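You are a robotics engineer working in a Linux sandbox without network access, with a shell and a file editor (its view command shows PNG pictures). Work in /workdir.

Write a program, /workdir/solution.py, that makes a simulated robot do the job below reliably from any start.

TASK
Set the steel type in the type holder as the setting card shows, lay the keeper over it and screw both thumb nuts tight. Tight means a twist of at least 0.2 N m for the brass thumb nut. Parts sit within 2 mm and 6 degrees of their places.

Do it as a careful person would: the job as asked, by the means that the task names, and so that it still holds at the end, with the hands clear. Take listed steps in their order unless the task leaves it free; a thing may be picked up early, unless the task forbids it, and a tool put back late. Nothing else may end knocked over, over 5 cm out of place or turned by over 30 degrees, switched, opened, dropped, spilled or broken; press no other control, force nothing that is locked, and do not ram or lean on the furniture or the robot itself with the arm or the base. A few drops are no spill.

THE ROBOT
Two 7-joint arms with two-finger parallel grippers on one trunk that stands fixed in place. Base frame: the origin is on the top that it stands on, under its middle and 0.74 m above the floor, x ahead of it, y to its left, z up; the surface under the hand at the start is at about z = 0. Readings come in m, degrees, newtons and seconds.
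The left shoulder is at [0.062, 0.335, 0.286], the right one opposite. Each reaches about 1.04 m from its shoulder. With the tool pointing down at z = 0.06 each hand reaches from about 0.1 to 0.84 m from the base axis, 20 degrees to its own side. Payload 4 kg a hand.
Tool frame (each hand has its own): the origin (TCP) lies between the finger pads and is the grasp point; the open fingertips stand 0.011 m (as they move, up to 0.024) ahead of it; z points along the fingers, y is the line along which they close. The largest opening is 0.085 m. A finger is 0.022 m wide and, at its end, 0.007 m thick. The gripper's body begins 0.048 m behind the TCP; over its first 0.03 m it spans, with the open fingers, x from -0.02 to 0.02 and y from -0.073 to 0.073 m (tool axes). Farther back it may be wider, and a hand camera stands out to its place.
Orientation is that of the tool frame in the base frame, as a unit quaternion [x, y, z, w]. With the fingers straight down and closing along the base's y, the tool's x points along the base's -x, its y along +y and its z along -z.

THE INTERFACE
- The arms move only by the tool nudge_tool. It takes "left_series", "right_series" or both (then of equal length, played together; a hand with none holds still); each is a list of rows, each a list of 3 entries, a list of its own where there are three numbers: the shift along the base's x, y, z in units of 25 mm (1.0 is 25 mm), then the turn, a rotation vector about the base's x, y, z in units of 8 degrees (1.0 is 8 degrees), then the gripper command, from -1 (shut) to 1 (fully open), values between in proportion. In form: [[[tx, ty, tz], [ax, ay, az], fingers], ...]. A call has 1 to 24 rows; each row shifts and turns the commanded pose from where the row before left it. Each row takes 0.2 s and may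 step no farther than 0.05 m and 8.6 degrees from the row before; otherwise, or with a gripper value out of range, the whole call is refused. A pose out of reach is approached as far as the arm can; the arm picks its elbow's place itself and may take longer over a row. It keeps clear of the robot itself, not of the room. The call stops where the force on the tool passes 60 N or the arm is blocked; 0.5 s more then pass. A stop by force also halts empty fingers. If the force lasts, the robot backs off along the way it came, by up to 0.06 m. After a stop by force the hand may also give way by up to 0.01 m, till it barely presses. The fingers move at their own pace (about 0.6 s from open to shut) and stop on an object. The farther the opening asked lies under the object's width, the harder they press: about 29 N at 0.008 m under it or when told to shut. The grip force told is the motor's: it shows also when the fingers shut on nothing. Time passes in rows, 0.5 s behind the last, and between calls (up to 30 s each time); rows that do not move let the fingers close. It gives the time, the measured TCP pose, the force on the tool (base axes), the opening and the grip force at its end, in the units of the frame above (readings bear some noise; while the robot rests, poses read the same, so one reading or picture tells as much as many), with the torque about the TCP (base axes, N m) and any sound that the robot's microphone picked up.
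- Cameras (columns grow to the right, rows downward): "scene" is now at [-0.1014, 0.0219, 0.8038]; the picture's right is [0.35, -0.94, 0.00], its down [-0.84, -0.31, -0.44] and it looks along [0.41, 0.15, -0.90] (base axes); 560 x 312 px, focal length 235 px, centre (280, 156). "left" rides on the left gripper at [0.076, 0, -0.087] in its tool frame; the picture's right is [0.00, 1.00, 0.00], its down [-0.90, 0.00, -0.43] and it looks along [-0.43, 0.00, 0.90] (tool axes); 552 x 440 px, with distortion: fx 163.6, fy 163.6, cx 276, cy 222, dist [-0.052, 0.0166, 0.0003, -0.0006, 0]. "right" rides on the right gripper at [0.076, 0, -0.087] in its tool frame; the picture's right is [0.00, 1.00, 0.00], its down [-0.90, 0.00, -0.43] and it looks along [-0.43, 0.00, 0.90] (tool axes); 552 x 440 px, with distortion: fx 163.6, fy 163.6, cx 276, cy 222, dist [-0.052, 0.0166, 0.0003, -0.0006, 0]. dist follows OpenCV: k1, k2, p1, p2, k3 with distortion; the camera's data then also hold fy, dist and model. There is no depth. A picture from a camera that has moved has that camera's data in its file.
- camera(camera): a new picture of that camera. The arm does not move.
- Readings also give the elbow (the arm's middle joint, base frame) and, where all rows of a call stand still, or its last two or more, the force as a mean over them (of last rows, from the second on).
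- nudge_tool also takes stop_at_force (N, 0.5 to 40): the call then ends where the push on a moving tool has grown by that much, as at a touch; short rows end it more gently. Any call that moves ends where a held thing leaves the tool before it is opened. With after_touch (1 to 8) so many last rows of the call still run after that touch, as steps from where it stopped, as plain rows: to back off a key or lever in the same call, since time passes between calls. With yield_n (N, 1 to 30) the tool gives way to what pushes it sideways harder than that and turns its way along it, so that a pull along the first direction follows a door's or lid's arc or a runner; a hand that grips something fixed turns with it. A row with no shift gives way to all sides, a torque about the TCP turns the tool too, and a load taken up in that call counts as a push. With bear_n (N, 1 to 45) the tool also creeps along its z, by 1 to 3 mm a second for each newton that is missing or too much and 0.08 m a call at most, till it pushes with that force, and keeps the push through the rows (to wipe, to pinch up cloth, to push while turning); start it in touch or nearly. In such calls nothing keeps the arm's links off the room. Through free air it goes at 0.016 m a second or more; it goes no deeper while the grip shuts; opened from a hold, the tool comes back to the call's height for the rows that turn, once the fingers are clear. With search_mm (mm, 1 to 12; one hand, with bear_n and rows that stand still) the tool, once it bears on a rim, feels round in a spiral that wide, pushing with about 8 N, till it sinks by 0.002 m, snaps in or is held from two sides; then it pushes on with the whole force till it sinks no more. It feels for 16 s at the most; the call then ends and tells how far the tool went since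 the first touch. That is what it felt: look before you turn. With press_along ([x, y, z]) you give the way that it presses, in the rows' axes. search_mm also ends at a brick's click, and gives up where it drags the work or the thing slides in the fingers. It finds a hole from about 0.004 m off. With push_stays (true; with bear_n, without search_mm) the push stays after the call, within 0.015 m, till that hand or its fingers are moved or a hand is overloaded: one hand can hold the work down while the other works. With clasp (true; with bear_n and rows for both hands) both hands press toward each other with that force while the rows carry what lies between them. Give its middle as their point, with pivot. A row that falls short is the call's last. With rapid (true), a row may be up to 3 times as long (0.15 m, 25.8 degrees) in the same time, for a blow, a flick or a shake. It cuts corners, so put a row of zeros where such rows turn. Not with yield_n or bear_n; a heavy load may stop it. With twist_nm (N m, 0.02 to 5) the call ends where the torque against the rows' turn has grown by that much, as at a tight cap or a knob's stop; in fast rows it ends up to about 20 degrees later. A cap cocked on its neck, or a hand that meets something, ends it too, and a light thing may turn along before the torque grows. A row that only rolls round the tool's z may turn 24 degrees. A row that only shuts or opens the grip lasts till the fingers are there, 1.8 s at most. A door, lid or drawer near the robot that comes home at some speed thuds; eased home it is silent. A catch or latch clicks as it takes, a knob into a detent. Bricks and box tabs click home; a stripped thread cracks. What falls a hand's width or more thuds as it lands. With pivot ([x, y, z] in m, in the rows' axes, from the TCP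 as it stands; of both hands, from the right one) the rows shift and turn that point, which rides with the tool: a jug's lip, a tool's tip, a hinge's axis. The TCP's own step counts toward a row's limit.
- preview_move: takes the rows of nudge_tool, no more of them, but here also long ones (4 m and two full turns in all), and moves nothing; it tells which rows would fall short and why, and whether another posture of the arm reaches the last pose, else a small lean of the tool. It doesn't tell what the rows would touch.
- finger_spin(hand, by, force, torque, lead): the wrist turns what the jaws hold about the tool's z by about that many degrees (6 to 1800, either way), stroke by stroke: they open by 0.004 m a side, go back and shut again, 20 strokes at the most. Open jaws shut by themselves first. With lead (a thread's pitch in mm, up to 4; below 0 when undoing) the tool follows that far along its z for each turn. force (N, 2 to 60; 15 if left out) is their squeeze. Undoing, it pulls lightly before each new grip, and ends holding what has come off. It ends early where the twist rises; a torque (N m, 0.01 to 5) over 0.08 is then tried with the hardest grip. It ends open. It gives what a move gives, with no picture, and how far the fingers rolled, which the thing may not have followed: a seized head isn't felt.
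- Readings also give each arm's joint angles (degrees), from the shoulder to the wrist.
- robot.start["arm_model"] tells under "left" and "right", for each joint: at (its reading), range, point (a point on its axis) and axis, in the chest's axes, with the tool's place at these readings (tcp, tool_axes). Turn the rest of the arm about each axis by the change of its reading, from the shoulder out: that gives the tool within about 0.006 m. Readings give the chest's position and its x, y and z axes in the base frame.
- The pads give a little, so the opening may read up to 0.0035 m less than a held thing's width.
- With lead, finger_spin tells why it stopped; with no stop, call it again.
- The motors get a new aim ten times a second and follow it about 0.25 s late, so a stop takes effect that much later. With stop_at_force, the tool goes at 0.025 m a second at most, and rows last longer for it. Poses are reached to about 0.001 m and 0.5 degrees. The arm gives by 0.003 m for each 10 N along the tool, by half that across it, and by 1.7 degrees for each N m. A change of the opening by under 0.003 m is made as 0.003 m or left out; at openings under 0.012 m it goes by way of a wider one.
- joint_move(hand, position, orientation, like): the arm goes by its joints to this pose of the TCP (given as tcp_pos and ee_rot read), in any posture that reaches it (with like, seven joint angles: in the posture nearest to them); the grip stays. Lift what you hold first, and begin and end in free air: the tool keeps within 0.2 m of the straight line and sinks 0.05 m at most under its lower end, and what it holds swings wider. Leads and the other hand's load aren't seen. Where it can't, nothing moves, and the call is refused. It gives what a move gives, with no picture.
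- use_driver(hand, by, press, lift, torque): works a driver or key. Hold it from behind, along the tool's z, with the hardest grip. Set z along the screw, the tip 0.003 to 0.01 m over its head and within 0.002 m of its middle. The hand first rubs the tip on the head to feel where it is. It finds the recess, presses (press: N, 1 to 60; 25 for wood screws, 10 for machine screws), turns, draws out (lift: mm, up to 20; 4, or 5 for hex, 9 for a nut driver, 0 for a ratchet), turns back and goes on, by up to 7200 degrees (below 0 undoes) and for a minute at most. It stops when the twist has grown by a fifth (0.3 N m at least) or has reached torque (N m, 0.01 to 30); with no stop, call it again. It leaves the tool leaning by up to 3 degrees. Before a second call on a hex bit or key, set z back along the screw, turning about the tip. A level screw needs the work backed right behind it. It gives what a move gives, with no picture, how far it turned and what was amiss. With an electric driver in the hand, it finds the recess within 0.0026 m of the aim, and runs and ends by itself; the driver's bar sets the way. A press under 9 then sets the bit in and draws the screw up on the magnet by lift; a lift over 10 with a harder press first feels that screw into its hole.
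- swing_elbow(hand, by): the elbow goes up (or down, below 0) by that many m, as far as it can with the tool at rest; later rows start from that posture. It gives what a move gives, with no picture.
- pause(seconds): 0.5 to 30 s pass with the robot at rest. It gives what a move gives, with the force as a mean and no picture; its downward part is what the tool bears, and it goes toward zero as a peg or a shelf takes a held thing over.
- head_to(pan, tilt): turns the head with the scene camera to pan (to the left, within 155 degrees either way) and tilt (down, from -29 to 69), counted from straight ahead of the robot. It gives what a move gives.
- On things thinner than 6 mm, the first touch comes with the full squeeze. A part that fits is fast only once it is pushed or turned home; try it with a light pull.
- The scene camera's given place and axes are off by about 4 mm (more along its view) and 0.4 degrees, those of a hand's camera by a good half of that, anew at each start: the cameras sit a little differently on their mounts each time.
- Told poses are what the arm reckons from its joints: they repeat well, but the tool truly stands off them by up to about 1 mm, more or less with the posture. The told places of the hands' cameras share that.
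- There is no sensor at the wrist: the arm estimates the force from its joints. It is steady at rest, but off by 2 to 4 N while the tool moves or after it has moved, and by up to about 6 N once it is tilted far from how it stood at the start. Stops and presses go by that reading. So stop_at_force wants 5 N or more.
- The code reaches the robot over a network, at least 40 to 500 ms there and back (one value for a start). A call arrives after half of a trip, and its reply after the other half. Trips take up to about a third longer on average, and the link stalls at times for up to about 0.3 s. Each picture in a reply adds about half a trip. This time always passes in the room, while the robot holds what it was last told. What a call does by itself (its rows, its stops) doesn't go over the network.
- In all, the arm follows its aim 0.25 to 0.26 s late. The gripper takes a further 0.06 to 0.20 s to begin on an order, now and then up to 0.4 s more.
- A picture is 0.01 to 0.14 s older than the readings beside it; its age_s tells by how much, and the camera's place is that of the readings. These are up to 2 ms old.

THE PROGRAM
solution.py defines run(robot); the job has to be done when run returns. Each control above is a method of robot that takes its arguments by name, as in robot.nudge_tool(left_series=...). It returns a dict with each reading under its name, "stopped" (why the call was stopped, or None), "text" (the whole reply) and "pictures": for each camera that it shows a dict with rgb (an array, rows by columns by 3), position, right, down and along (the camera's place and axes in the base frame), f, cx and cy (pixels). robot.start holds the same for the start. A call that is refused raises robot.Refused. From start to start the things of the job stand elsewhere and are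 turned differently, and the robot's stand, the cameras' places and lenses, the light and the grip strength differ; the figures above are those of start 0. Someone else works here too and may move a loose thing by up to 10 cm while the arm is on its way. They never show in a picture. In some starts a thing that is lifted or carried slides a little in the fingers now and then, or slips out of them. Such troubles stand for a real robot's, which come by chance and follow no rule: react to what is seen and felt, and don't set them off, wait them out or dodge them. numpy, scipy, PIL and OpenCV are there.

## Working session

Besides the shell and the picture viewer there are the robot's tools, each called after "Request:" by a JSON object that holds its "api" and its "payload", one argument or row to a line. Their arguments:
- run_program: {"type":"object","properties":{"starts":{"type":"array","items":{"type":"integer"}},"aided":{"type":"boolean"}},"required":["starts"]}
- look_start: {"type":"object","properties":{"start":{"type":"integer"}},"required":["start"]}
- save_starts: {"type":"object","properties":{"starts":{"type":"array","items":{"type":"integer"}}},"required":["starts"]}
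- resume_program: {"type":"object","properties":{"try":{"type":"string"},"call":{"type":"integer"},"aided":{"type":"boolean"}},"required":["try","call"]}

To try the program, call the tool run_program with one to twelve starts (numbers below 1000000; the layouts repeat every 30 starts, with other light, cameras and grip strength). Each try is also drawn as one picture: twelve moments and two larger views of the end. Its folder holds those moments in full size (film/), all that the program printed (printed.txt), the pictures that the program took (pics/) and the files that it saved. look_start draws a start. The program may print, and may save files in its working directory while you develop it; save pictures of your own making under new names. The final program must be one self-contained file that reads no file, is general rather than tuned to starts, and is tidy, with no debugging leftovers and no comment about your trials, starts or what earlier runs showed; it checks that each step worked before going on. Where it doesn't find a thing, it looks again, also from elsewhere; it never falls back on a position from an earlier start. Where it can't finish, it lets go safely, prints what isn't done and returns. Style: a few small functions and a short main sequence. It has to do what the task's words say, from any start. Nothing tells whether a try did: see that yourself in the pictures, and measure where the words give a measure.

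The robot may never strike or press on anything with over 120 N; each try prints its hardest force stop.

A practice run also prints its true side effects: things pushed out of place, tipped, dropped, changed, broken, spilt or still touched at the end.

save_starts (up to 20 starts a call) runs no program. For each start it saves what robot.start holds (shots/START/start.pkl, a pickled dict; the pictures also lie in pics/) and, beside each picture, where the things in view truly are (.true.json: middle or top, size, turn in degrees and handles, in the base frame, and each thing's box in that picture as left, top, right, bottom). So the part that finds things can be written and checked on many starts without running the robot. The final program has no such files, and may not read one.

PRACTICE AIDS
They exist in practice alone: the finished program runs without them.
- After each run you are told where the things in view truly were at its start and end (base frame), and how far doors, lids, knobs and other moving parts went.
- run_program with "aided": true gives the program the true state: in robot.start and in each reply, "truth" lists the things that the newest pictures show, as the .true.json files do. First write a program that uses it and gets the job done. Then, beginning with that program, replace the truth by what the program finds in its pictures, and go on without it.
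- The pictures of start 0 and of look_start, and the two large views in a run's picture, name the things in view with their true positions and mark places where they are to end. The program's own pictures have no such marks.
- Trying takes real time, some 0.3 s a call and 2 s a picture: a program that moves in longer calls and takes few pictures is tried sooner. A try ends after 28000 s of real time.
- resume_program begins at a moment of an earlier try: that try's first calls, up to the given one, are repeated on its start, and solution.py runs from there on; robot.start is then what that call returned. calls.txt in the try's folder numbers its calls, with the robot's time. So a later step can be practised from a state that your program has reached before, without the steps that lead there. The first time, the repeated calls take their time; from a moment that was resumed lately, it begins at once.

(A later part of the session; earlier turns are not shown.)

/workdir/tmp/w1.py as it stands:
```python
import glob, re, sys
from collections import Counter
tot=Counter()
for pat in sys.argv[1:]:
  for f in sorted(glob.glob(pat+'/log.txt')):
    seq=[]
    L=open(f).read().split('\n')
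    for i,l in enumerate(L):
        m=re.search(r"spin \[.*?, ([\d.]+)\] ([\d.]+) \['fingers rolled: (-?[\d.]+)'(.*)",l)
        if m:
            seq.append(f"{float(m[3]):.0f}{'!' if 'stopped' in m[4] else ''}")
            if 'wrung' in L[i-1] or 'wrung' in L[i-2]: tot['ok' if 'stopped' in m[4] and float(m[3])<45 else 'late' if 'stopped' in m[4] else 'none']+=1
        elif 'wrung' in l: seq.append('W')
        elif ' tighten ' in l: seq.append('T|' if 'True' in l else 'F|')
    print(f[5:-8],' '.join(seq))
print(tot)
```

Request:
{"api": "run_program", "payload": {
  "starts": [312,328,324,313,183,333,339,341,345,350,351,355],
  "aided": true
}}

```text
start 312: the program ran to its end; ended at 2518 s after 858 calls; force stops 0; side effects: none; picture: runs/058_start312/film.png
truly, at the start (base frame, m): figure seven type middle [0.176, 0.42, 0.025], turned -55.0 degrees; dash type middle [0.212, 0.367, 0.025], turned -55.0 degrees; letter k type middle [0.231, 0.341, 0.025], turned -55.0 degrees; figure two type middle [0.234, 0.441, 0.025], turned -55.0 degrees; letter p type middle [0.271, 0.388, 0.025], turned -55.0 degrees; figure three type middle [0.158, -0.122, 0.025], turned -73.0 degrees; figure five type middle [0.167, -0.153, 0.025], turned -73.0 degrees; letter l type middle [0.176, -0.183, 0.025], turned -73.0 degrees; figure seven type middle [0.21, -0.089, 0.025], turned -73.0 degrees; figure four type middle [0.229, -0.151, 0.025], turned -73.0 degrees; type keeper middle [0.395, 0.151, 0.02], turned -103.0 degrees; brass thumb nut middle [0.305, 0.199, 0.008], turned -79.0 degrees; brass thumb nut middle [0.289, -0.115, 0.008], turned -89.0 degrees; setting card middle [0.592, 0.328, 0.133], turned -89.0 degrees; figure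 one type middle [0.253, 0.415, 0.025], turned -55.0 degrees; type block middle [0.228, 0.398, 0.008], turned -55.0 degrees
truly, at the end (base frame, m): figure seven type middle [0.245, 0.185, 0.027], turned -90.0 degrees; dash type middle [0.245, 0.121, 0.027], turned -91.0 degrees; letter k type middle [0.245, 0.201, 0.027], turned -90.0 degrees; figure two type middle [0.245, 0.137, 0.027], turned -90.0 degrees; letter p type middle [0.244, 0.057, 0.027], turned -90.0 degrees; figure three type middle [0.244, 0.169, 0.027], turned -90.0 degrees; figure five type middle [0.245, 0.153, 0.027], turned -90.0 degrees; letter l type middle [0.245, 0.073, 0.027], turned -90.0 degrees; figure seven type middle [0.245, 0.105, 0.027], turned -90.0 degrees; figure four type middle [0.245, 0.089, 0.027], turned -90.0 degrees; type keeper middle [0.245, 0.13, 0.039], turned -90.0 degrees; brass thumb nut middle [0.244, 0.235, 0.049], turned 177.0 degrees; brass thumb nut middle [0.245, 0.023, 0.049], turned 34.0 degrees; outer plate middle [0.212, -0.807, 0.02], turned -90.0 degrees; push-on clip middle [0.267, -0.807, 0.019], turned -90.0 degrees; outer plate middle [0.322, -0.807, 0.02], turned -90.0 degrees

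start 328: the program ran to its end; ended at 1321 s after 660 calls; force stops 0; side effects: none; picture: runs/058_start328/film.png
truly, at the start (base frame, m): figure seven type middle [0.181, 0.435, 0.025], turned -76.0 degrees; dash type middle [0.196, 0.373, 0.025], turned -76.0 degrees; letter k type middle [0.204, 0.342, 0.025], turned -76.0 degrees; figure two type middle [0.243, 0.434, 0.025], turned -76.0 degrees; letter p type middle [0.258, 0.372, 0.025], turned -76.0 degrees; figure three type middle [0.174, -0.056, 0.025], turned -71.0 degrees; figure five type middle [0.184, -0.086, 0.025], turned -71.0 degrees; letter l type middle [0.194, -0.116, 0.025], turned -71.0 degrees; figure seven type middle [0.225, -0.021, 0.025], turned -71.0 degrees; figure four type middle [0.246, -0.082, 0.025], turned -71.0 degrees; type keeper middle [0.395, 0.171, 0.02], turned -91.0 degrees; brass thumb nut middle [0.35, 0.401, 0.008], turned -106.0 degrees; brass thumb nut middle [0.327, -0.005, 0.008], turned -116.0 degrees; letter f type middle [0.236, -0.052, 0.025], turned -71.0 degrees; keeper rest middle [0.395, 0.171, 0.009], turned -91.0 degrees; type holder middle [0.295, 0.18, 0.027], turned -90.0 degrees
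truly, at the end (base frame, m): figure seven type middle [0.293, 0.232, 0.027], turned -90.0 degrees; dash type middle [0.293, 0.168, 0.027], turned -90.0 degrees; letter k type middle [0.293, 0.248, 0.027], turned -90.0 degrees; figure two type middle [0.293, 0.183, 0.027], turned -90.0 degrees; letter p type middle [0.294, 0.104, 0.027], turned -90.0 degrees; figure three type middle [0.293, 0.216, 0.027], turned -90.0 degrees; figure five type middle [0.293, 0.199, 0.027], turned -91.0 degrees; letter l type middle [0.293, 0.119, 0.027], turned -90.0 degrees; figure seven type middle [0.293, 0.152, 0.027], turned -91.0 degrees; figure four type middle [0.293, 0.136, 0.027], turned -91.0 degrees; type keeper middle [0.293, 0.176, 0.039], turned -90.0 degrees; brass thumb nut middle [0.294, 0.07, 0.049], turned -8.0 degrees; brass thumb nut middle [0.293, 0.282, 0.049], turned -91.0 degrees; outer plate middle [0.262, -0.757, 0.02], turned -90.0 degrees; push-on clip middle [0.317, -0.757, 0.019], turned -90.0 degrees; inner plate middle [0.262, -0.863, 0.02], turned -90.0 degrees

start 324: the program ran to its end; ended at 1443 s after 722 calls; force stops 0; side effects: none; picture: runs/058_start324/film.png
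truly, at the start (base frame, m): figure seven type middle [0.206, 0.473, 0.025], turned -120.0 degrees; dash type middle [0.174, 0.417, 0.025], turned -120.0 degrees; letter k type middle [0.158, 0.389, 0.025], turned -120.0 degrees; figure two type middle [0.25, 0.429, 0.025], turned -120.0 degrees; letter p type middle [0.218, 0.374, 0.025], turned -120.0 degrees; figure three type middle [0.198, -0.138, 0.025], turned -102.0 degrees; figure five type middle [0.191, -0.169, 0.025], turned -102.0 degrees; letter l type middle [0.184, -0.201, 0.025], turned -102.0 degrees; figure seven type middle [0.26, -0.135, 0.025], turned -102.0 degrees; figure four type middle [0.246, -0.198, 0.025], turned -102.0 degrees; type keeper middle [0.305, 0.146, 0.02], turned -86.0 degrees; brass thumb nut middle [0.309, 0.302, 0.008], turned -96.0 degrees; brass thumb nut middle [0.322, -0.051, 0.008], turned -62.0 degrees; keeper rest middle [0.305, 0.146, 0.009], turned -86.0 degrees; setting card middle [0.494, 0.256, 0.133], turned -100.0 degrees; letter r type middle [0.204, -0.107, 0.025], turned -102.0 degrees
truly, at the end (base frame, m): figure seven type middle [0.194, 0.184, 0.027], turned -91.0 degrees; dash type middle [0.194, 0.12, 0.027], turned -90.0 degrees; letter k type middle [0.194, 0.199, 0.027], turned -90.0 degrees; figure two type middle [0.194, 0.136, 0.027], turned -90.0 degrees; figure three type middle [0.194, 0.167, 0.027], turned -90.0 degrees; figure five type middle [0.194, 0.152, 0.027], turned -90.0 degrees; letter l type middle [0.193, 0.071, 0.027], turned -90.0 degrees; figure four type middle [0.193, 0.088, 0.027], turned -90.0 degrees; type keeper middle [0.194, 0.127, 0.039], turned -90.0 degrees; brass thumb nut middle [0.193, 0.021, 0.049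], turned -73.0 degrees; brass thumb nut middle [0.194, 0.233, 0.049], turned 63.0 degrees; outer plate middle [0.162, -0.807, 0.02], turned -90.0 degrees; push-on clip middle [0.217, -0.807, 0.019], turned -90.0 degrees; outer plate middle [0.272, -0.807, 0.02], turned -90.0 degrees; plate board middle [0.245, -0.86, 0.011], turned -90.0 degrees; push-on clip middle [0.327, -0.807, 0.019], turned -90.0 degrees

start 313: the program ran to its end; ended at 1338 s after 713 calls; force stops 0; side effects: none; picture: runs/058_start313/film.png
truly, at the start (base frame, m): figure seven type middle [0.252, 0.161, 0.025], turned -89.0 degrees; dash type middle [0.253, 0.097, 0.025], turned -89.0 degrees; letter k type middle [0.253, 0.065, 0.025], turned -89.0 degrees; figure two type middle [0.312, 0.146, 0.025], turned -89.0 degrees; letter p type middle [0.313, 0.082, 0.025], turned -89.0 degrees; figure three type middle [0.241, -0.39, 0.025], turned -92.0 degrees; figure five type middle [0.24, -0.422, 0.025], turned -92.0 degrees; letter l type middle [0.239, -0.454, 0.025], turned -92.0 degrees; figure seven type middle [0.302, -0.377, 0.025], turned -92.0 degrees; figure four type middle [0.299, -0.441, 0.025], turned -92.0 degrees; type keeper middle [0.364, -0.19, 0.02], turned -113.0 degrees; brass thumb nut middle [0.334, -0.031, 0.008], turned -107.0 degrees; brass thumb nut middle [0.363, -0.377, 0.008], turned -98.0 degrees; setting card middle [0.56, -0.035, 0.133], turned -90.0 degrees; type holder leaflet middle [0.508, -0.555, 0.133], turned -86.0 degrees; keeper rest middle [0.364, -0.19, 0.009], turned -113.0 degrees
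truly, at the end (base frame, m): figure seven type middle [0.245, -0.194, 0.027], turned -90.0 degrees; dash type middle [0.245, -0.178, 0.027], turned -91.0 degrees; letter k type middle [0.245, -0.098, 0.027], turned -90.0 degrees; figure two type middle [0.245, -0.162, 0.027], turned -90.0 degrees; letter p type middle [0.245, -0.242, 0.027], turned -90.0 degrees; figure three type middle [0.245, -0.13, 0.027], turned -90.0 degrees; figure five type middle [0.245, -0.146, 0.027], turned -90.0 degrees; letter l type middle [0.245, -0.226, 0.027], turned -90.0 degrees; figure seven type middle [0.245, -0.114, 0.027], turned -90.0 degrees; figure four type middle [0.245, -0.21, 0.027], turned -91.0 degrees; type keeper middle [0.245, -0.169, 0.039], turned -90.0 degrees; brass thumb nut middle [0.245, -0.276, 0.049], turned -62.0 degrees; brass thumb nut middle [0.245, -0.064, 0.049], turned 3.0 degrees; type holder leaflet middle [0.508, -0.555, 0.133], turned -86.0 degrees

start 183: the program ran to its end; ended at 1425 s after 638 calls; force stops 0; side effects: none; picture: runs/058_start183/film.png
truly, at the start (base frame, m): figure seven type middle [0.116, 0.115, 0.025], turned -86.0 degrees; dash type middle [0.121, 0.052, 0.025], turned -86.0 degrees; letter k type middle [0.123, 0.02, 0.025], turned -86.0 degrees; figure two type middle [0.177, 0.103, 0.025], turned -86.0 degrees; letter p type middle [0.181, 0.039, 0.025], turned -86.0 degrees; figure three type middle [0.193, -0.494, 0.025], turned -88.0 degrees; figure five type middle [0.194, -0.526, 0.025], turned -88.0 degrees; letter l type middle [0.195, -0.558, 0.025], turned -88.0 degrees; figure seven type middle [0.252, -0.476, 0.025], turned -88.0 degrees; figure four type middle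 [0.254, -0.54, 0.025], turned -88.0 degrees; type keeper middle [0.279, -0.194, 0.02], turned -79.0 degrees; brass thumb nut middle [0.284, -0.019, 0.008], turned -111.0 degrees; brass thumb nut middle [0.321, -0.351, 0.008], turned -121.0 degrees; type holder leaflet middle [0.49, -0.573, 0.133], turned -98.0 degrees; setting card middle [0.508, -0.058, 0.133], turned -101.0 degrees; letter f type middle [0.253, -0.508, 0.025], turned -88.0 degrees
truly, at the end (base frame, m): figure seven type middle [0.194, -0.164, 0.027], turned -91.0 degrees; dash type middle [0.194, -0.228, 0.027], turned -90.0 degrees; letter k type middle [0.195, -0.148, 0.027], turned -90.0 degrees; figure two type middle [0.194, -0.212, 0.027], turned -90.0 degrees; letter p type middle [0.194, -0.292, 0.027], turned -90.0 degrees; figure three type middle [0.194, -0.18, 0.027], turned -90.0 degrees; figure five type middle [0.195, -0.196, 0.027], turned -90.0 degrees; letter l type middle [0.194, -0.276, 0.027], turned -90.0 degrees; figure seven type middle [0.194, -0.244, 0.027], turned -90.0 degrees; figure four type middle [0.194, -0.26, 0.027], turned -90.0 degrees; type keeper middle [0.194, -0.219, 0.039], turned -91.0 degrees; brass thumb nut middle [0.194, -0.326, 0.049], turned 9.0 degrees; brass thumb nut middle [0.195, -0.114, 0.049], turned -49.0 degrees; letter f type middle [0.253, -0.508, 0.025], turned -88.0 degrees; type block middle [0.223, -0.509, 0.008], turned -88.0 degrees; letter r type middle [0.192, -0.462, 0.025], turned -88.0 degrees

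start 333: the program ran to its end; ended at 6832 s after 3297 calls; force stops 0; side effects: none; picture: runs/058_start333/film.png
truly, at the start (base frame, m): figure seven type middle [0.116, 0.115, 0.025], turned -86.0 degrees; dash type middle [0.121, 0.052, 0.025], turned -86.0 degrees; letter k type middle [0.123, 0.02, 0.025], turned -86.0 degrees; figure two type middle [0.177, 0.103, 0.025], turned -86.0 degrees; letter p type middle [0.181, 0.039, 0.025], turned -86.0 degrees; figure three type middle [0.193, -0.494, 0.025], turned -88.0 degrees; figure five type middle [0.194, -0.526, 0.025], turned -88.0 degrees; letter l type middle [0.195, -0.558, 0.025], turned -88.0 degrees; figure seven type middle [0.252, -0.476, 0.025], turned -88.0 degrees; figure four type middle [0.254, -0.54, 0.025], turned -88.0 degrees; type keeper middle [0.279, -0.194, 0.02], turned -79.0 degrees; brass thumb nut middle [0.284, -0.019, 0.008], turned -111.0 degrees; brass thumb nut middle [0.321, -0.351, 0.008], turned -121.0 degrees; setting card middle [0.508, -0.058, 0.133], turned -101.0 degrees; keeper rest middle [0.279, -0.194, 0.009], turned -79.0 degrees; figure one type middle [0.179, 0.071, 0.025], turned -86.0 degrees
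truly, at the end (base frame, m): figure seven type middle [0.181, -0.236, 0.027], turned -95.0 degrees; letter p type middle [0.176, -0.283, 0.027], turned -95.0 degrees; letter l type middle [0.178, -0.267, 0.027], turned -95.0 degrees; figure four type middle [0.179, -0.252, 0.027], turned -95.0 degrees; type keeper middle [0.183, -0.211, 0.039], turned -95.0 degrees; brass thumb nut middle [0.192, -0.106, 0.049], turned -76.0 degrees; brass thumb nut middle [0.173, -0.317, 0.049], turned 21.0 degrees; letter f type middle [0.253, -0.508, 0.025], turned -88.0 degrees; type block middle [0.223, -0.509, 0.008], turned -88.0 degrees; type holder leaflet middle [0.49, -0.573, 0.133], turned -98.0 degrees
Stopped: the thumb nut on its stud cannot be reached. Not done: screwing the thumb nuts tight.

start 339: the program ran to its end; ended at 1128 s after 626 calls; force stops 0; side effects: none; picture: runs/058_start339/film.png
truly, at the start (base frame, m): figure seven type middle [0.185, 0.429, 0.025], turned -115.0 degrees; dash type middle [0.158, 0.371, 0.025], turned -115.0 degrees; letter k type middle [0.145, 0.342, 0.025], turned -115.0 degrees; figure two type middle [0.233, 0.389, 0.025], turned -115.0 degrees; letter p type middle [0.206, 0.331, 0.025], turned -115.0 degrees; figure three type middle [0.153, -0.156, 0.025], turned -77.0 degrees; figure five type middle [0.161, -0.187, 0.025], turned -77.0 degrees; letter l type middle [0.168, -0.218, 0.025], turned -77.0 degrees; figure seven type middle [0.208, -0.127, 0.025], turned -77.0 degrees; figure four type middle [0.223, -0.189, 0.025], turned -77.0 degrees; type keeper middle [0.282, 0.11, 0.02], turned -88.0 degrees; brass thumb nut middle [0.315, 0.349, 0.008], turned -56.0 degrees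; brass thumb nut middle [0.298, -0.099, 0.008], turned -110.0 degrees; setting card middle [0.461, 0.331, 0.133], turned -88.0 degrees; figure one type middle [0.219, 0.36, 0.025], turned -115.0 degrees; type block middle [0.192, 0.373, 0.008], turned -115.0 degrees
truly, at the end (base frame, m): figure seven type middle [0.195, 0.184, 0.027], turned -90.0 degrees; dash type middle [0.195, 0.12, 0.027], turned -90.0 degrees; letter k type middle [0.195, 0.2, 0.027], turned -89.0 degrees; figure two type middle [0.195, 0.136, 0.027], turned -90.0 degrees; letter p type middle [0.195, 0.056, 0.027], turned -90.0 degrees; figure three type middle [0.195, 0.168, 0.027], turned -90.0 degrees; figure five type middle [0.195, 0.152, 0.027], turned -90.0 degrees; letter l type middle [0.195, 0.072, 0.027], turned -90.0 degrees; figure seven type middle [0.195, 0.104, 0.027], turned -90.0 degrees; figure four type middle [0.195, 0.088, 0.027], turned -90.0 degrees; type keeper middle [0.195, 0.128, 0.039], turned -90.0 degrees; brass thumb nut middle [0.195, 0.022, 0.049], turned -117.0 degrees; brass thumb nut middle [0.195, 0.234, 0.049], turned -8.0 degrees; outer plate middle [0.162, -0.807, 0.02], turned -90.0 degrees; push-on clip middle [0.217, -0.807, 0.019], turned -90.0 degrees; outer plate middle [0.272, -0.807, 0.02], turned -90.0 degrees

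start 341: the program ran to its end; ended at 1792 s after 920 calls; force stops 0; side effects: none; picture: runs/058_start341/film.png
truly, at the start (base frame, m): figure seven type middle [0.216, 0.573, 0.025], turned -106.0 degrees; dash type middle [0.198, 0.512, 0.025], turned -106.0 degrees; letter k type middle [0.189, 0.481, 0.025], turned -106.0 degrees; figure two type middle [0.269, 0.541, 0.025], turned -106.0 degrees; letter p type middle [0.251, 0.48, 0.025], turned -106.0 degrees; figure three type middle [0.187, -0.005, 0.025], turned -108.0 degrees; figure five type middle [0.177, -0.035, 0.025], turned -108.0 degrees; letter l type middle [0.167, -0.066, 0.025], turned -108.0 degrees; figure seven type middle [0.249, -0.008, 0.025], turned -108.0 degrees; figure four type middle [0.229, -0.069, 0.025], turned -108.0 degrees; type keeper middle [0.328, 0.216, 0.02], turned -80.0 degrees; brass thumb nut middle [0.289, 0.388, 0.008], turned -56.0 degrees; brass thumb nut middle [0.325, 0.03, 0.008], turned -107.0 degrees; type holder leaflet middle [0.527, -0.122, 0.133], turned -96.0 degrees; setting card middle [0.526, 0.351, 0.133], turned -92.0 degrees; letter f type middle [0.239, -0.039, 0.025], turned -108.0 degrees
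truly, at the end (base frame, m): figure seven type middle [0.246, 0.285, 0.027], turned -90.0 degrees; letter k type middle [0.246, 0.301, 0.027], turned -89.0 degrees; figure two type middle [0.247, 0.237, 0.027], turned -89.0 degrees; figure three type middle [0.246, 0.269, 0.027], turned -89.0 degrees; figure five type middle [0.247, 0.253, 0.027], turned -89.0 degrees; type keeper middle [0.247, 0.229, 0.039], turned -89.0 degrees; brass thumb nut middle [0.249, 0.123, 0.049], turned 127.0 degrees; brass thumb nut middle [0.245, 0.335, 0.049], turned -176.0 degrees; outer plate middle [0.212, -0.707, 0.02], turned -90.0 degrees; inner plate middle [0.212, -0.813, 0.02], turned -90.0 degrees; push-on clip middle [0.267, -0.707, 0.019], turned -90.0 degrees; inner plate middle [0.267, -0.813, 0.02], turned -90.0 degrees; plate board middle [0.295, -0.76, 0.011], turned -90.0 degrees; outer plate middle [0.322, -0.707, 0.02], turned -90.0 degrees; inner plate middle [0.322, -0.813, 0.02], turned -90.0 degrees; letter e type middle [0.207, 0.542, 0.025], turned -106.0 degrees

start 345: the program ran to its end; ended at 1285 s after 711 calls; force stops 0; side effects: none; picture: runs/058_start345/film.png
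truly, at the start (base frame, m): figure two type middle [0.24, 0.382, 0.025], turned -104.0 degrees; letter p type middle [0.225, 0.32, 0.025], turned -104.0 degrees; type keeper middle [0.276, 0.125, 0.02], turned -86.0 degrees; brass thumb nut middle [0.325, 0.357, 0.008], turned -116.0 degrees; brass thumb nut middle [0.334, -0.082, 0.008], turned -125.0 degrees; type holder leaflet middle [0.528, -0.124, 0.133], turned -86.0 degrees; setting card middle [0.486, 0.325, 0.133], turned -86.0 degrees; keeper rest middle [0.276, 0.125, 0.009], turned -86.0 degrees; figure one type middle [0.233, 0.351, 0.025], turned -104.0 degrees; type holder middle [0.195, 0.13, 0.027], turned -90.0 degrees; type block middle [0.15, -0.153, 0.008], turned -81.0 degrees; type block middle [0.204, 0.358, 0.008], turned -104.0 degrees
truly, at the end (base frame, m): figure seven type middle [0.196, 0.184, 0.027], turned -91.0 degrees; dash type middle [0.195, 0.12, 0.027], turned -91.0 degrees; letter k type middle [0.197, 0.2, 0.027], turned -90.0 degrees; figure two type middle [0.196, 0.135, 0.027], turned -91.0 degrees; letter p type middle [0.194, 0.056, 0.027], turned -91.0 degrees; figure three type middle [0.196, 0.168, 0.027], turned -91.0 degrees; figure five type middle [0.196, 0.152, 0.027], turned -91.0 degrees; letter l type middle [0.195, 0.072, 0.027], turned -91.0 degrees; figure seven type middle [0.195, 0.104, 0.027], turned -91.0 degrees; figure four type middle [0.195, 0.088, 0.027], turned -91.0 degrees; type keeper middle [0.196, 0.128, 0.039], turned -91.0 degrees; brass thumb nut middle [0.194, 0.022, 0.049], turned -158.0 degrees; brass thumb nut middle [0.197, 0.234, 0.049], turned -49.0 degrees; outer plate middle [0.162, -0.807, 0.02], turned -90.0 degrees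; push-on clip middle [0.217, -0.807, 0.019], turned -90.0 degrees; outer plate middle [0.272, -0.807, 0.02], turned -90.0 degrees

start 350: the program ran to its end; ended at 1881 s after 993 calls; force stops 0; side effects: none; picture: runs/058_start350/film.png
truly, at the start (base frame, m): figure seven type middle [0.183, 0.452, 0.025], turned -69.0 degrees; dash type middle [0.206, 0.392, 0.025], turned -69.0 degrees; letter k type middle [0.217, 0.362, 0.025], turned -69.0 degrees; figure two type middle [0.245, 0.458, 0.025], turned -69.0 degrees; letter p type middle [0.267, 0.398, 0.025], turned -69.0 degrees; figure three type middle [0.193, -0.091, 0.025], turned -73.0 degrees; figure five type middle [0.202, -0.122, 0.025], turned -73.0 degrees; letter l type middle [0.211, -0.153, 0.025], turned -73.0 degrees; figure seven type middle [0.246, -0.059, 0.025], turned -73.0 degrees; figure four type middle [0.264, -0.12, 0.025], turned -73.0 degrees; type keeper middle [0.401, 0.176, 0.02], turned -90.0 degrees; brass thumb nut middle [0.358, 0.381, 0.008], turned -106.0 degrees; brass thumb nut middle [0.356, -0.059, 0.008], turned -81.0 degrees; letter f type middle [0.255, -0.089, 0.025], turned -73.0 degrees; setting card middle [0.565, 0.298, 0.133], turned -95.0 degrees; keeper rest middle [0.401, 0.176, 0.009], turned -90.0 degrees
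truly, at the end (base frame, m): figure seven type middle [0.294, 0.156, 0.027], turned -91.0 degrees; dash type middle [0.294, 0.172, 0.027], turned -91.0 degrees; letter k type middle [0.295, 0.252, 0.027], turned -90.0 degrees; figure two type middle [0.295, 0.188, 0.027], turned -91.0 degrees; letter p type middle [0.294, 0.108, 0.027], turned -90.0 degrees; figure three type middle [0.295, 0.22, 0.027], turned -90.0 degrees; figure five type middle [0.295, 0.204, 0.027], turned -90.0 degrees; letter l type middle [0.294, 0.124, 0.027], turned -90.0 degrees; figure seven type middle [0.295, 0.235, 0.027], turned -90.0 degrees; figure four type middle [0.294, 0.14, 0.027], turned -91.0 degrees; type keeper middle [0.295, 0.18, 0.039], turned -91.0 degrees; brass thumb nut middle [0.294, 0.074, 0.049], turned -143.0 degrees; brass thumb nut middle [0.295, 0.286, 0.049], turned -56.0 degrees; outer plate middle [0.262, -0.757, 0.02], turned -90.0 degrees; push-on clip middle [0.317, -0.757, 0.019], turned -90.0 degrees; inner plate middle [0.262, -0.863, 0.02], turned -90.0 degrees

start 351: the program ran to its end; ended at 1233 s after 593 calls; force stops 0; side effects: none; picture: runs/058_start351/film.png
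truly, at the start (base frame, m): figure seven type middle [0.126, 0.556, 0.025], turned -79.0 degrees; dash type middle [0.139, 0.493, 0.025], turned -79.0 degrees; letter k type middle [0.145, 0.461, 0.025], turned -79.0 degrees; figure two type middle [0.188, 0.551, 0.025], turned -79.0 degrees; letter p type middle [0.2, 0.488, 0.025], turned -79.0 degrees; figure three type middle [0.181, -0.038, 0.025], turned -63.0 degrees; figure five type middle [0.196, -0.067, 0.025], turned -63.0 degrees; letter l type middle [0.211, -0.095, 0.025], turned -63.0 degrees; figure seven type middle [0.227, 0.004, 0.025], turned -63.0 degrees; figure four type middle [0.256, -0.053, 0.025], turned -63.0 degrees; type keeper middle [0.349, 0.202, 0.02], turned -107.0 degrees; brass thumb nut middle [0.296, 0.456, 0.008], turned -101.0 degrees; brass thumb nut middle [0.449, 0.119, 0.008], turned -72.0 degrees; letter f type middle [0.242, -0.025, 0.025], turned -63.0 degrees; type holder leaflet middle [0.527, -0.159, 0.133], turned -95.0 degrees; type block middle [0.215, -0.038, 0.008], turned -63.0 degrees
truly, at the end (base frame, m): dash type middle [0.245, 0.222, 0.027], turned -90.0 degrees; figure two type middle [0.246, 0.238, 0.027], turned -90.0 degrees; letter p type middle [0.245, 0.158, 0.027], turned -90.0 degrees; figure five type middle [0.245, 0.254, 0.027], turned -90.0 degrees; letter l type middle [0.245, 0.174, 0.027], turned -90.0 degrees; figure seven type middle [0.245, 0.206, 0.027], turned -91.0 degrees; figure four type middle [0.245, 0.19, 0.027], turned -90.0 degrees; type keeper middle [0.246, 0.229, 0.039], turned -90.0 degrees; brass thumb nut middle [0.245, 0.124, 0.049], turned 180.0 degrees; brass thumb nut middle [0.245, 0.336, 0.049],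 turned -31.0 degrees; outer plate middle [0.212, -0.707, 0.02], turned -90.0 degrees; inner plate middle [0.212, -0.813, 0.02], turned -90.0 degrees; push-on clip middle [0.267, -0.707, 0.019], turned -90.0 degrees; inner plate middle [0.267, -0.813, 0.02], turned -90.0 degrees; plate board middle [0.295, -0.76, 0.011], turned -90.0 degrees; outer plate middle [0.322, -0.707, 0.02], turned -90.0 degrees

start 355: the program ran to its end; ended at 1278 s after 602 calls; force stops 0; side effects: none; picture: runs/058_start355/film.png
truly, at the start (base frame, m): figure seven type middle [0.196, 0.482, 0.025], turned -88.0 degrees; dash type middle [0.198, 0.418, 0.025], turned -88.0 degrees; letter k type middle [0.199, 0.386, 0.025], turned -88.0 degrees; figure two type middle [0.256, 0.468, 0.025], turned -88.0 degrees; letter p type middle [0.258, 0.404, 0.025], turned -88.0 degrees; figure three type middle [0.187, -0.09, 0.025], turned -62.0 degrees; figure five type middle [0.202, -0.118, 0.025], turned -62.0 degrees; letter l type middle [0.217, -0.146, 0.025], turned -62.0 degrees; figure seven type middle [0.232, -0.047, 0.025], turned -62.0 degrees; figure four type middle [0.262, -0.104, 0.025], turned -62.0 degrees; type keeper middle [0.397, 0.207, 0.02], turned -90.0 degrees; brass thumb nut middle [0.316, 0.439, 0.008], turned -97.0 degrees; brass thumb nut middle [0.386, 0.003, 0.008], turned -92.0 degrees; setting card middle [0.561, 0.383, 0.133], turned -92.0 degrees; figure one type middle [0.257, 0.436, 0.025], turned -88.0 degrees; letter f type middle [0.247, -0.075, 0.025], turned -62.0 degrees
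truly, at the end (base frame, m): figure seven type middle [0.294, 0.236, 0.027], turned -90.0 degrees; dash type middle [0.293, 0.172, 0.027], turned -92.0 degrees; letter k type middle [0.294, 0.252, 0.027], turned -91.0 degrees; figure two type middle [0.293, 0.188, 0.027], turned -91.0 degrees; letter p type middle [0.292, 0.108, 0.027], turned -91.0 degrees; figure three type middle [0.294, 0.22, 0.027], turned -91.0 degrees; figure five type middle [0.293, 0.204, 0.027], turned -91.0 degrees; letter l type middle [0.292, 0.124, 0.027], turned -91.0 degrees; figure seven type middle [0.292, 0.156, 0.027], turned -91.0 degrees; figure four type middle [0.292, 0.14, 0.027], turned -91.0 degrees; type keeper middle [0.293, 0.179, 0.039], turned -91.0 degrees; brass thumb nut middle [0.291, 0.074, 0.049], turned -105.0 degrees; brass thumb nut middle [0.295, 0.286, 0.049], turned -53.0 degrees; outer plate middle [0.262, -0.757, 0.02], turned -90.0 degrees; push-on clip middle [0.317, -0.757, 0.019], turned -90.0 degrees; inner plate middle [0.262, -0.863, 0.02], turned -90.0 degrees
```

```bash
cd /workdir && python3 tmp/w1.py 'runs/058_*' | cut -c1-700; grep -E "TROUBLE|SHORT|LOOKED|== call|SEARCHED" runs/058_start333/log.txt | cut -c1-200 | head -90
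```

```text
058_start183 1030 900 360 360 W 360 W 32! W 360 W 38! T| 870 900 360 W 164! W 171! W 241! W T|
058_start312 990 900 720 360 W 360 W 360 W F| -650 -720 -720 -720 -540 990 900 446! W 318! W 360 W 318! W 66! W 360 W T| 1010 900 360 49! W 360 W 42! T|
058_start313 1030 900 360 2! W 2! T| 990 900 312! W 2! T|
058_start324 990 900 281! W 2! T| 1010 900 256! W 2! T|
058_start328 980 900 284! W 2! T| 1030 900 255! W 312! W 329! W 2! T|
058_start333 1020 900 360 228! W 360 W 360 W 360 W T| 870 900 432!
058_start339 990 900 271! W 2! T| 1030 900 219! W 2! T|
058_start341 970 900 282! W 2! T| 1010 360 360 W 360 W 2! W 2! T|
058_start345 990 900 270! W 1! T| 1030 910 209! W 1! T|
058_start350 970 910 270! W 2! T| 1030 900 230! W 1! T|
058_start351 970 900 271! W 2! T| 1030 910 219! W 1! T|
058_start355 980 900 270! W 2! T| 1030 910 218! W 1! T|
Counter({'ok': 22, 'none': 12, 'late': 8})
[136s 90] == call 67 type ('right', 'pick', array([   0.25,   -0.48,    0.06, -177.89,   -8.  ]), 'place', array([   0.2 ,   -0.16,    0.06, -179.85,   -8.  ]), 'goal', [194.9, -162.9, 8.0], 'cost', 4
[153s 106] TROUBLE a part slipped out of the fingers call 84
[286s 201] LOOKED FOR type [68.8, -211.4, 8.7] tilt 90.0 figure seven type err [-0.5, 0.7, -0.3] yaw -0.9 tilt 90
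[286s 202] == call 158 type None
[286s 202] == call 158 type None
[302s 221] == call 184 type None
[302s 231] == call 209 type None
[302s 231] TROUBLE no hand can take the type to its place call 209
[372s 282] LOOKED FOR type [69.2, -210.6, 8.5] tilt 90.0 figure seven type err [0.0, 0.9, -0.5] yaw 0.9 tilt 90
[372s 283] == call 243 type None
[372s 283] == call 243 type None
[419s 321] == call 271 type ('left', 'pick', array([   0.06,   -0.21,    0.03, -163.08,  -24.  ]), 'place', array([  0.12,  -0.1 ,   0.03, 180.  , -24.  ]), 'goal', [129.0, -100.0, 8.5], 'cost', 42, '
[498s 394] LOOKED FOR type [127.4, -99.4, 8.7] tilt 90.0 figure seven type err [-1.6, 1.5, -0.3] yaw 0.1 tilt 90
[511s 407] == call 329 type None
[511s 417] == call 329 type None
[551s 441] == call 336 type ('left', 'pick', array([   0.11,   -0.1 ,    0.03, -179.9 ,    0.  ]), 'place', array([  0.11,  -0.1 ,   0.03, 180.  ,  -0.  ]), 'goal', [129.0, -100.0, 8.5], 'cost', 18, '
[624s 510] LOOKED FOR type [129.3, -100.4, 8.5] tilt 90.0 figure seven type err [-1.7, 1.3, -0.5] yaw -0.1 tilt 90
[637s 525] == call 391 type None
[637s 540] == call 391 type None
[679s 565] == call 398 type ('left', 'pick', array([   0.11,   -0.1 ,    0.03, -179.06,    0.  ]), 'place', array([  0.11,  -0.1 ,   0.03, 180.  ,  -0.  ]), 'goal', [129.0, -100.0, 8.5], 'cost', 18, '
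[775s 645] LOOKED FOR type [128.2, -99.3, 8.5] tilt 90.0 figure seven type err [-1.7, 1.6, -0.5] yaw 1.1 tilt 90
[799s 672] == call 464 type None
[799s 695] == call 464 type None
[840s 717] == call 469 type ('left', 'pick', array([   0.11,   -0.1 ,    0.03, -176.88,    0.  ]), 'place', array([  0.11,  -0.1 ,   0.03, 180.  ,  -0.  ]), 'goal', [129.0, -100.0, 8.5], 'cost', 18, '
[848s 722] TROUBLE a part slipped out of the fingers call 476
[909s 776] LOOKED FOR type [119.4, -90.0, 6.3] tilt 90.0 figure seven type err [-1.0, 0.8, 0.3] yaw 111.1 tilt 90
[909s 777] == call 516 type None
[909s 777] == call 516 type None
[946s 799] == call 523 type ('left', 'pick', array([  0.1 ,  -0.09,   0.02, 165.46,   0.  ]), 'place', array([  0.11,  -0.1 ,   0.02, 180.  ,  -0.  ]), 'goal', [129.0, -100.0, 6.0], 'cost', 0, 'of', 1
[1025s 863] LOOKED FOR type [128.2, -100.4, 6.4] tilt 90.0 figure seven type err [-1.8, 1.4, 0.4] yaw 79.4 tilt 90
[1038s 878] == call 580 type None
[1038s 888] == call 580 type None
[1038s 895] TROUBLE no clear way for the right hand call 580
[1149s 977] LOOKED FOR type [128.7, -101.2, 6.3] tilt 90.0 figure seven type err [-1.3, 1.1, 0.3] yaw 4.5 tilt 90
[1178s 1008] == call 632 type None
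[1178s 1036] == call 632 type None
[1218s 1061] == call 637 type ('left', 'pick', array([  0.11,  -0.1 ,   0.02, 178.85,   0.  ]), 'place', array([  0.11,  -0.1 ,   0.02, 180.  ,  -0.  ]), 'goal', [129.0, -100.0, 6.0], 'cost', 0, 'of',
[1227s 1068] TROUBLE a part slipped out of the fingers call 644
[1304s 1139] LOOKED FOR type [132.0, -105.0, 8.5] tilt 90.0 figure seven type err [-1.1, 0.8, -0.5] yaw -0.6 tilt 90
[1304s 1141] == call 689 type None
[1304s 1141] == call 689 type None
[1323s 1154] == call 692 type ('left', 'pick', array([  0.11,  -0.1 ,   0.03, 162.4 ,   0.  ]), 'place', array([  0.11,  -0.1 ,   0.03, 180.  ,  -0.  ]), 'goal', [129.0, -100.0, 8.5], 'cost', 18, 'of'
[1402s 1233] LOOKED FOR type [128.5, -100.7, 8.5] tilt 90.0 figure seven type err [-1.5, 1.3, -0.5] yaw 0.1 tilt 90
[1402s 1241] == call 750 type None
[1402s 1255] == call 750 type None
[1453s 1286] == call 756 type ('left', 'pick', array([   0.11,   -0.1 ,    0.03, -179.92,    0.  ]), 'place', array([  0.11,  -0.1 ,   0.03, 180.  ,  -0.  ]), 'goal', [129.0, -100.0, 8.5], 'cost', 18,
[1538s 1369] LOOKED FOR type [128.5, -100.8, 8.5] tilt 90.0 figure seven type err [-1.5, 0.9, -0.5] yaw 1.0 tilt 90
[1554s 1387] == call 816 type None
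[1554s 1401] == call 816 type None
[1607s 1434] == call 824 type ('left', 'pick', array([   0.11,   -0.1 ,    0.03, -178.97,    0.  ]), 'place', array([  0.11,  -0.1 ,   0.03, 180.  ,  -0.  ]), 'goal', [129.0, -100.0, 8.5], 'cost', 18,
[1685s 1508] LOOKED FOR type [129.4, -99.9, 8.5] tilt 90.0 figure seven type err [-1.6, 0.7, -0.5] yaw 1.1 tilt 90
[1700s 1524] == call 882 type None
[1700s 1536] == call 882 type None
[1743s 1565] == call 889 type ('left', 'pick', array([   0.11,   -0.1 ,    0.03, -178.93,    0.  ]), 'place', array([  0.11,  -0.1 ,   0.03, 180.  ,  -0.  ]), 'goal', [129.0, -100.0, 8.5], 'cost', 18,
[1824s 1647] LOOKED FOR type [128.1, -100.2, 8.5] tilt 90.0 figure seven type err [-1.9, 0.5, -0.5] yaw 0.9 tilt 90
[1850s 1683] == call 953 type None
[1850s 1715] == call 953 type None
[1892s 1740] == call 959 type ('left', 'pick', array([   0.11,   -0.1 ,    0.03, -179.06,    0.  ]), 'place', array([  0.11,  -0.1 ,   0.03, 180.  ,  -0.  ]), 'goal', [129.0, -100.0, 8.5], 'cost', 18,
[1989s 1831] LOOKED FOR type [129.1, -99.4, 8.5] tilt 90.0 figure seven type err [-1.8, 1.0, -0.5] yaw -0.2 tilt 90
[1989s 1831] TROUBLE no hand can take the type to its place call 1023
[2067s 1908] LOOKED FOR type [128.5, -99.3, 8.6] tilt 90.0 figure seven type err [-2.5, 0.9, -0.4] yaw 0.3 tilt 90
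[2093s 1929] == call 1068 type ('right', 'pick', array([  0.1 ,  -0.1 ,   0.03,   2.26, -32.  ]), 'place', array([  0.49,   0.34,   0.03, 180.  ,  58.  ]), 'goal', [510.0, 340.0, 0.0], 'cost', 90, 'of
[2109s 1942] TROUBLE a part slipped out of the fingers call 1078
[2233s 2054] LOOKED FOR type [250.5, 217.8, 6.0] tilt 90.0 figure seven type err [-0.2, 0.4, 0.0] yaw -120.9 tilt 90
[2266s 2070] == call 1159 type ('left', 'pick', array([   0.26,    0.25,    0.03, -102.92,  -40.  ]), 'place', array([ 0.51,  0.32,  0.03, 90.  , 50.  ]), 'goal', [510.0, 300.0, 0.0], 'cost', 70, 'of'
[2338s 2131] LOOKED FOR type [510.0, 300.0, 0.0] tilt 0.0 figure seven type err [0.0, 1.0, 0.0] yaw -1.0 tilt 0
[2342s 2134] == call 1212 type ('left', 'pick', array([ 0.51,  0.3 ,  0.04, 90.  ,  0.  ]), 'place', array([ 0.19, -0.16,  0.05, 90.2 , -0.  ]), 'goal', [194.5, -163.0, 8.0], 'cost', 0, 'of', 15, 'q',
[2377s 2169]   SEARCHED to 8.3
[2395s 2180] == call 1251 type ('right', 'pick', array([   0.2 ,   -0.49,    0.06, -177.89,  -24.  ]), 'place', array([   0.2 ,   -0.18,    0.06, -179.94,  -24.  ]), 'goal', [193.2, -178.7, 8.2], 'cos
[2431s 2212] == call 1285 type ('right', 'pick', array([   0.2 ,   -0.52,    0.06, -177.89,  -24.  ]), 'place', array([   0.2 ,   -0.2 ,    0.06, -179.86,  -24.  ]), 'goal', [195.1, -195.2, 7.9], 'cos
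[2466s 2247] == call 1317 type ('right', 'pick', array([   0.26,   -0.54,    0.06, -177.89,  -28.  ]), 'place', array([   0.2 ,   -0.26,    0.06, -179.86,  -28.  ]), 'goal', [195.3, -259.2, 7.9], 'cos
[2502s 2283] == call 1351 type ('right', 'pick', array([   0.2 ,   -0.56,    0.06, -177.89,  -28.  ]), 'place', array([   0.2 ,   -0.27,    0.06, -179.92,  -28.  ]), 'goal', [195.3, -275.0, 7.7], 'cos
[2548s 2327] == call 1387 type ('left', 'pick', array([ 0.12,  0.02,  0.05, 93.78,  0.  ]), 'place', array([ 0.19, -0.15,  0.05, 90.11, -0.  ]), 'goal', [194.8, -146.9, 7.8], 'cost', 2, 'of', 54, 'q',
[2584s 2363] == call 1425 type ('left', 'pick', array([ 0.18,  0.1 ,  0.05, 93.78,  0.  ]), 'place', array([ 0.19, -0.21,  0.05, 90.06, -0.  ]), 'goal', [193.3, -210.8, 8.3], 'cost', 10, 'of', 40, 'q'
[2618s 2401] == call 1459 type ('left', 'pick', array([ 0.12,  0.05,  0.05, 93.78,  0.  ]), 'place', array([ 0.19, -0.23,  0.05, 90.09, -0.  ]), 'goal', [193.1, -226.9, 8.2], 'cost', 6, 'of', 38, 'q',
[2652s 2438] == call 1491 type ('left', 'pick', array([  0.11,   0.11,   0.05,  93.78, -16.  ]), 'place', array([  0.19,  -0.25,   0.05,  90.06, -16.  ]), 'goal', [193.2, -243.2, 8.5], 'cost', 16, 'of
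[2664s 2450] TROUBLE a part slipped out of the fingers call 1504
[2803s 2614] LOOKED FOR type [139.8, -8.2, 0.0] tilt 0.0 figure seven type err [-1.2, 1.8, -0.0] yaw 1.6 tilt 0
[2820s 2626] == call 1592 type ('left', 'pick', array([ 0.14, -0.01,  0.04, 93.65, -4.  ]), 'place', array([ 0.19, -0.24,  0.05, 90.13, -4.  ]), 'goal', [193.4, -242.2, 8.5], 'cost', 4, 'of', 42, 'q',
[2852s 2661] == call 1624 type ('left', 'pick', array([ 0.18,  0.04,  0.05, 93.8 ,  0.  ]), 'place', array([ 0.19, -0.29,  0.05, 90.06, -0.  ]), 'goal', [193.2, -290.8, 8.4], 'cost', 2, 'of', 31, 'q',
[2894s 2706] == call 1666 keeper ('left', 'pick', array([  0.28,  -0.19,   0.04, 101.53,   0.  ]), 'place', array([ 0.19, -0.22,  0.05, 90.11, -0.  ]), 'goal', [193.4, -218.7, 36.6], 'cost', 0, 'of', 
[2935s 2749] == call 1706 nut ('left', 'pick', array([  0.28,  -0.02,   0.03, 144.  ,   0.  ]), 'place', array([   0.19,   -0.11,    0.08, -165.88,   -0.  ]), 'goal', [193.2, -113.2, 53.7], 'cost', 0,
[3372s 3253] == call 1783 nut None
[3402s 3280] == call 1790 nut ('right', 'pick', array([  0.32,  -0.35,   0.03, 180.  ,  -8.  ]), 'place', array([   0.35,    0.02,    0.03, -135.  ,   -8.  ]), 'goal', [350.0, 20.0, 0.0], 'cost', 8, '
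[3446s 3311] == call 1818 nut ('left', 'pick', array([  0.35,   0.02,   0.03, 117.  ,   0.  ]), 'place', array([   0.19,   -0.32,    0.08, -137.88,   -0.  ]), 'goal', [193.6, -323.2, 53.7], 'cost', 5,
[3686s 3590] TROUBLE a part slipped out of the fingers call 1854
[3852s 3735] LOOKED FOR nut [171.8, -316.5, 41.2] tilt 0.0 brass thumb nut err [-1.2, 0.5, 0.2] yaw 51.5 tilt 0
[3852s 3735] == call 1933 nut None
[3852s 3735] TROUBLE the thumb nut on its stud cannot be reached call 1933
[4009s 3873] LOOKED FOR nut [171.8, -316.6, 41.1] tilt 0.0 brass thumb nut err [-1.2, 0.4, 0.1] yaw 116.7 tilt 0
```

```bash
cd /workdir && awk '/== call 1706/{p=1} p' runs/058_start333/log.txt | grep -vE "align|glyph|foot" | head -50 | cut -c1-330; sed -n 1845,1858p runs/058_start333/calls.txt
```

```text
[2935s 2749] == call 1706 nut ('left', 'pick', array([  0.28,  -0.02,   0.03, 144.  ,   0.  ]), 'place', array([   0.19,   -0.11,    0.08, -165.88,   -0.  ]), 'goal', [193.2, -113.2, 53.7], 'cost', 0, 'of', 244, 'q', [33, 34, -35, 109, 27, 45, -47])
[2938s 2751]   confirm ([0.2, -0.2, 0.0], 'brass thumb nut err [-2.1, 0.7, 0.0] yaw 111.0 tilt 0') shot 208
[2944s 2756]   picked w 0.028
[2953s 2768]   aim shot 210 change [-0.1, 0.0, -0.1] [0. 0. 0.] | held brass thumb nut err [-1.1, -0.1, -1.0] yaw 110.9 tilt 0 | base type keeper err [-1.9, 1.0, -1.2] yaw -0.0 tilt 0 z 35.3
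[2961s 2777]     # 1732 nudge_tool STOP stopped in row 6 (left hand): the force on the tool changed by as much as was asked; the commanded pose now li
[2962s 2779]     # 1733 nudge_tool STOP stopped in row 3 (left hand): the force on the tool changed by as much as was asked; the commanded pose now li
[2962s 2779]   felt to 48.6 F [-0.3 -2.1 -0.4]
[3027s 2875]     # 1734 spin [194.9, -113.0, 75.7] 0.042 ['fingers rolled: 1020.0']
[3099s 2965]     # 1735 spin [194.4, -113.0, 72.8] 0.042 ['fingers rolled: 900.0']
[3134s 3009]     # 1736 spin [194.4, -113.0, 72.6] 0.0417 ['fingers rolled: 360.0']
[3175s 3052]     # 1737 finger_spin STOP the twist at the wrist rose to the torque asked for
[3175s 3052]     # 1737 spin [194.9, -112.7, 73.8] 0.0417 ['fingers rolled: 228.0', 'stopped: the twist at the wrist rose to the torque asked for']
[3198s 3074]   wrung
[3224s 3104]     # 1748 spin [194.6, -112.8, 72.3] 0.042 ['fingers rolled: 360.0']
[3248s 3127]   wrung
[3281s 3164]     # 1759 spin [194.3, -112.6, 71.7] 0.042 ['fingers rolled: 360.0']
[3304s 3187]   wrung
[3346s 3229]     # 1769 spin [193.8, -113.2, 72.0] 0.042 ['fingers rolled: 360.0']
[3366s 3249]   wrung
[3366s 3249]   tighten True 70.4
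[3372s 3253] find_again nut True brass thumb nut err [-2.3, 0.5, 0.0] yaw 121.0 tilt 0 shot 211
[3372s 3253] == call 1783 nut None
[3402s 3280] == call 1790 nut ('right', 'pick', array([  0.32,  -0.35,   0.03, 180.  ,  -8.  ]), 'place', array([   0.35,    0.02,    0.03, -135.  ,   -8.  ]), 'goal', [350.0, 20.0, 0.0], 'cost', 8, 'of', 1403, 'q', [-5, 19, -1, 129, 1, 40, 4])
[3404s 3282]   confirm ([2.4, -0.7, 0.0], 'brass thumb nut err [0.1, -0.1, 0.0] yaw 121.0 tilt 0') shot 212
[3410s 3285]   picked w 0.028
[3422s 3297]     # 1807 nudge_tool STOP stopped in row 6 (right hand): the force on the tool changed by as much as was asked; the commanded pose now l
[3424s 3298]     # 1808 nudge_tool STOP stopped in row 3 (right hand): the force on the tool changed by as much as was asked; the commanded pose now l
[3424s 3298]   felt to 0.2 F [ 0.8 -0.4  1.5]
[3426s 3300]   put down [   0.35    0.02    0.08 -134.92   -7.91]
[3446s 3311] == call 1818 nut ('left', 'pick', array([  0.35,   0.02,   0.03, 117.  ,   0.  ]), 'place', array([   0.19,   -0.32,    0.08, -137.88,   -0.  ]), 'goal', [193.6, -323.2, 53.7], 'cost', 5, 'of', 86, 'q', [27, 34, -30, 106, 23, 46, -5])
[3448s 3313]   confirm ([-2.7, 0.1, 0.0], 'brass thumb nut err [-1.7, 0.1, 0.0] yaw 121.0 tilt 0') shot 213
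[3455s 3317]   picked w 0.028
[3469s 3329]   aim shot 215 change [-0.4, -0.2, -0.4] [0. 0. 0.] | held brass thumb nut err [-0.7, 0.1, 0.1] yaw 120.3 tilt 0 | base type keeper err [-1.2, 0.8, -1.4] yaw 0.1 tilt 0 z 35.1
[3475s 3336]   felt to 48.7 F [ 0.8 -1.2  5.7]
[3537s 3409]     # 1845 spin [194.9, -324.6, 73.9] 0.042 ['fingers rolled: 870.0']
[3608s 3499]     # 1846 spin [194.6, -324.8, 71.5] 0.042 ['fingers rolled: 900.0']
[3671s 3570]     # 1847 finger_spin STOP the twist at the wrist rose to the torque asked for
[3671s 3570]     # 1847 spin [193.7, -325.1, 70.5] 0.042 ['fingers rolled: 432.0', 'stopped: the twist at the wrist rose to the torque asked for']
[3686s 3590]     # 1854 nudge_tool STOP stopped in row 15 (left hand): the held thing left the tool; the commanded pose is now the measured one
[3686s 3590] TROUBLE a part slipped out of the fingers call 1854
[3694s 3599] find_again holder True type holder err [-1.5, 1.1] yaw 0.0 tilt 0 shot 216
[3715s 3612] find_again type block True type block err [-0.4, 1.1, -0.5] yaw 0.2 tilt 0 shot 217
[3778s 3659]   finds [(0.8, [171.0, -318.0, 56.9]), (0.8, [171.6, -317.3, 56.8]), (0.55, [179.4, -302.0, 42.8])]
[3778s 3667]   refined [171.9, -317.6, 51.2] up [ 0. -0.  1.] border [0.43] filled [0.28] views 5
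[3852s 3724]   finds [(0.8, [172.4, -317.9, 56.2]), (0.79, [172.5, -318.4, 55.9]), (0.75, [172.0, -315.9, 50.2])]
[3852s 3735]   refined [172.6, -317.1, 51.1] up [-0. -0.  1.] border [0.42] filled [0.27] views 10
[3852s 3735]   closely at [172.4, -314.5, 30.0] True shot 228
[3852s 3735] LOOKED FOR nut [171.8, -316.5, 41.2] tilt 0.0 brass thumb nut err [-1.2, 0.5, 0.2] yaw 51.5 tilt 0
[3852s 3735] == call 1933 nut None
[3852s 3735] TROUBLE the thumb nut on its stud cannot be reached call 1933
1845 3537.1 s finger_spin
1846 3608.1 s finger_spin
1847 3670.9 s finger_spin
1848 3672.3 s nudge_tool
1849 3673.9 s nudge_tool
1850 3677.5 s nudge_tool
1851 3679.2 s nudge_tool
1852 3681.4 s nudge_tool
1853 3682.7 s nudge_tool
1854 3686.0 s nudge_tool
1855 3687.7 s pause
1856 3689.1 s nudge_tool
1857 3690.3 s nudge_tool
1858 3690.4 s preview_move
```

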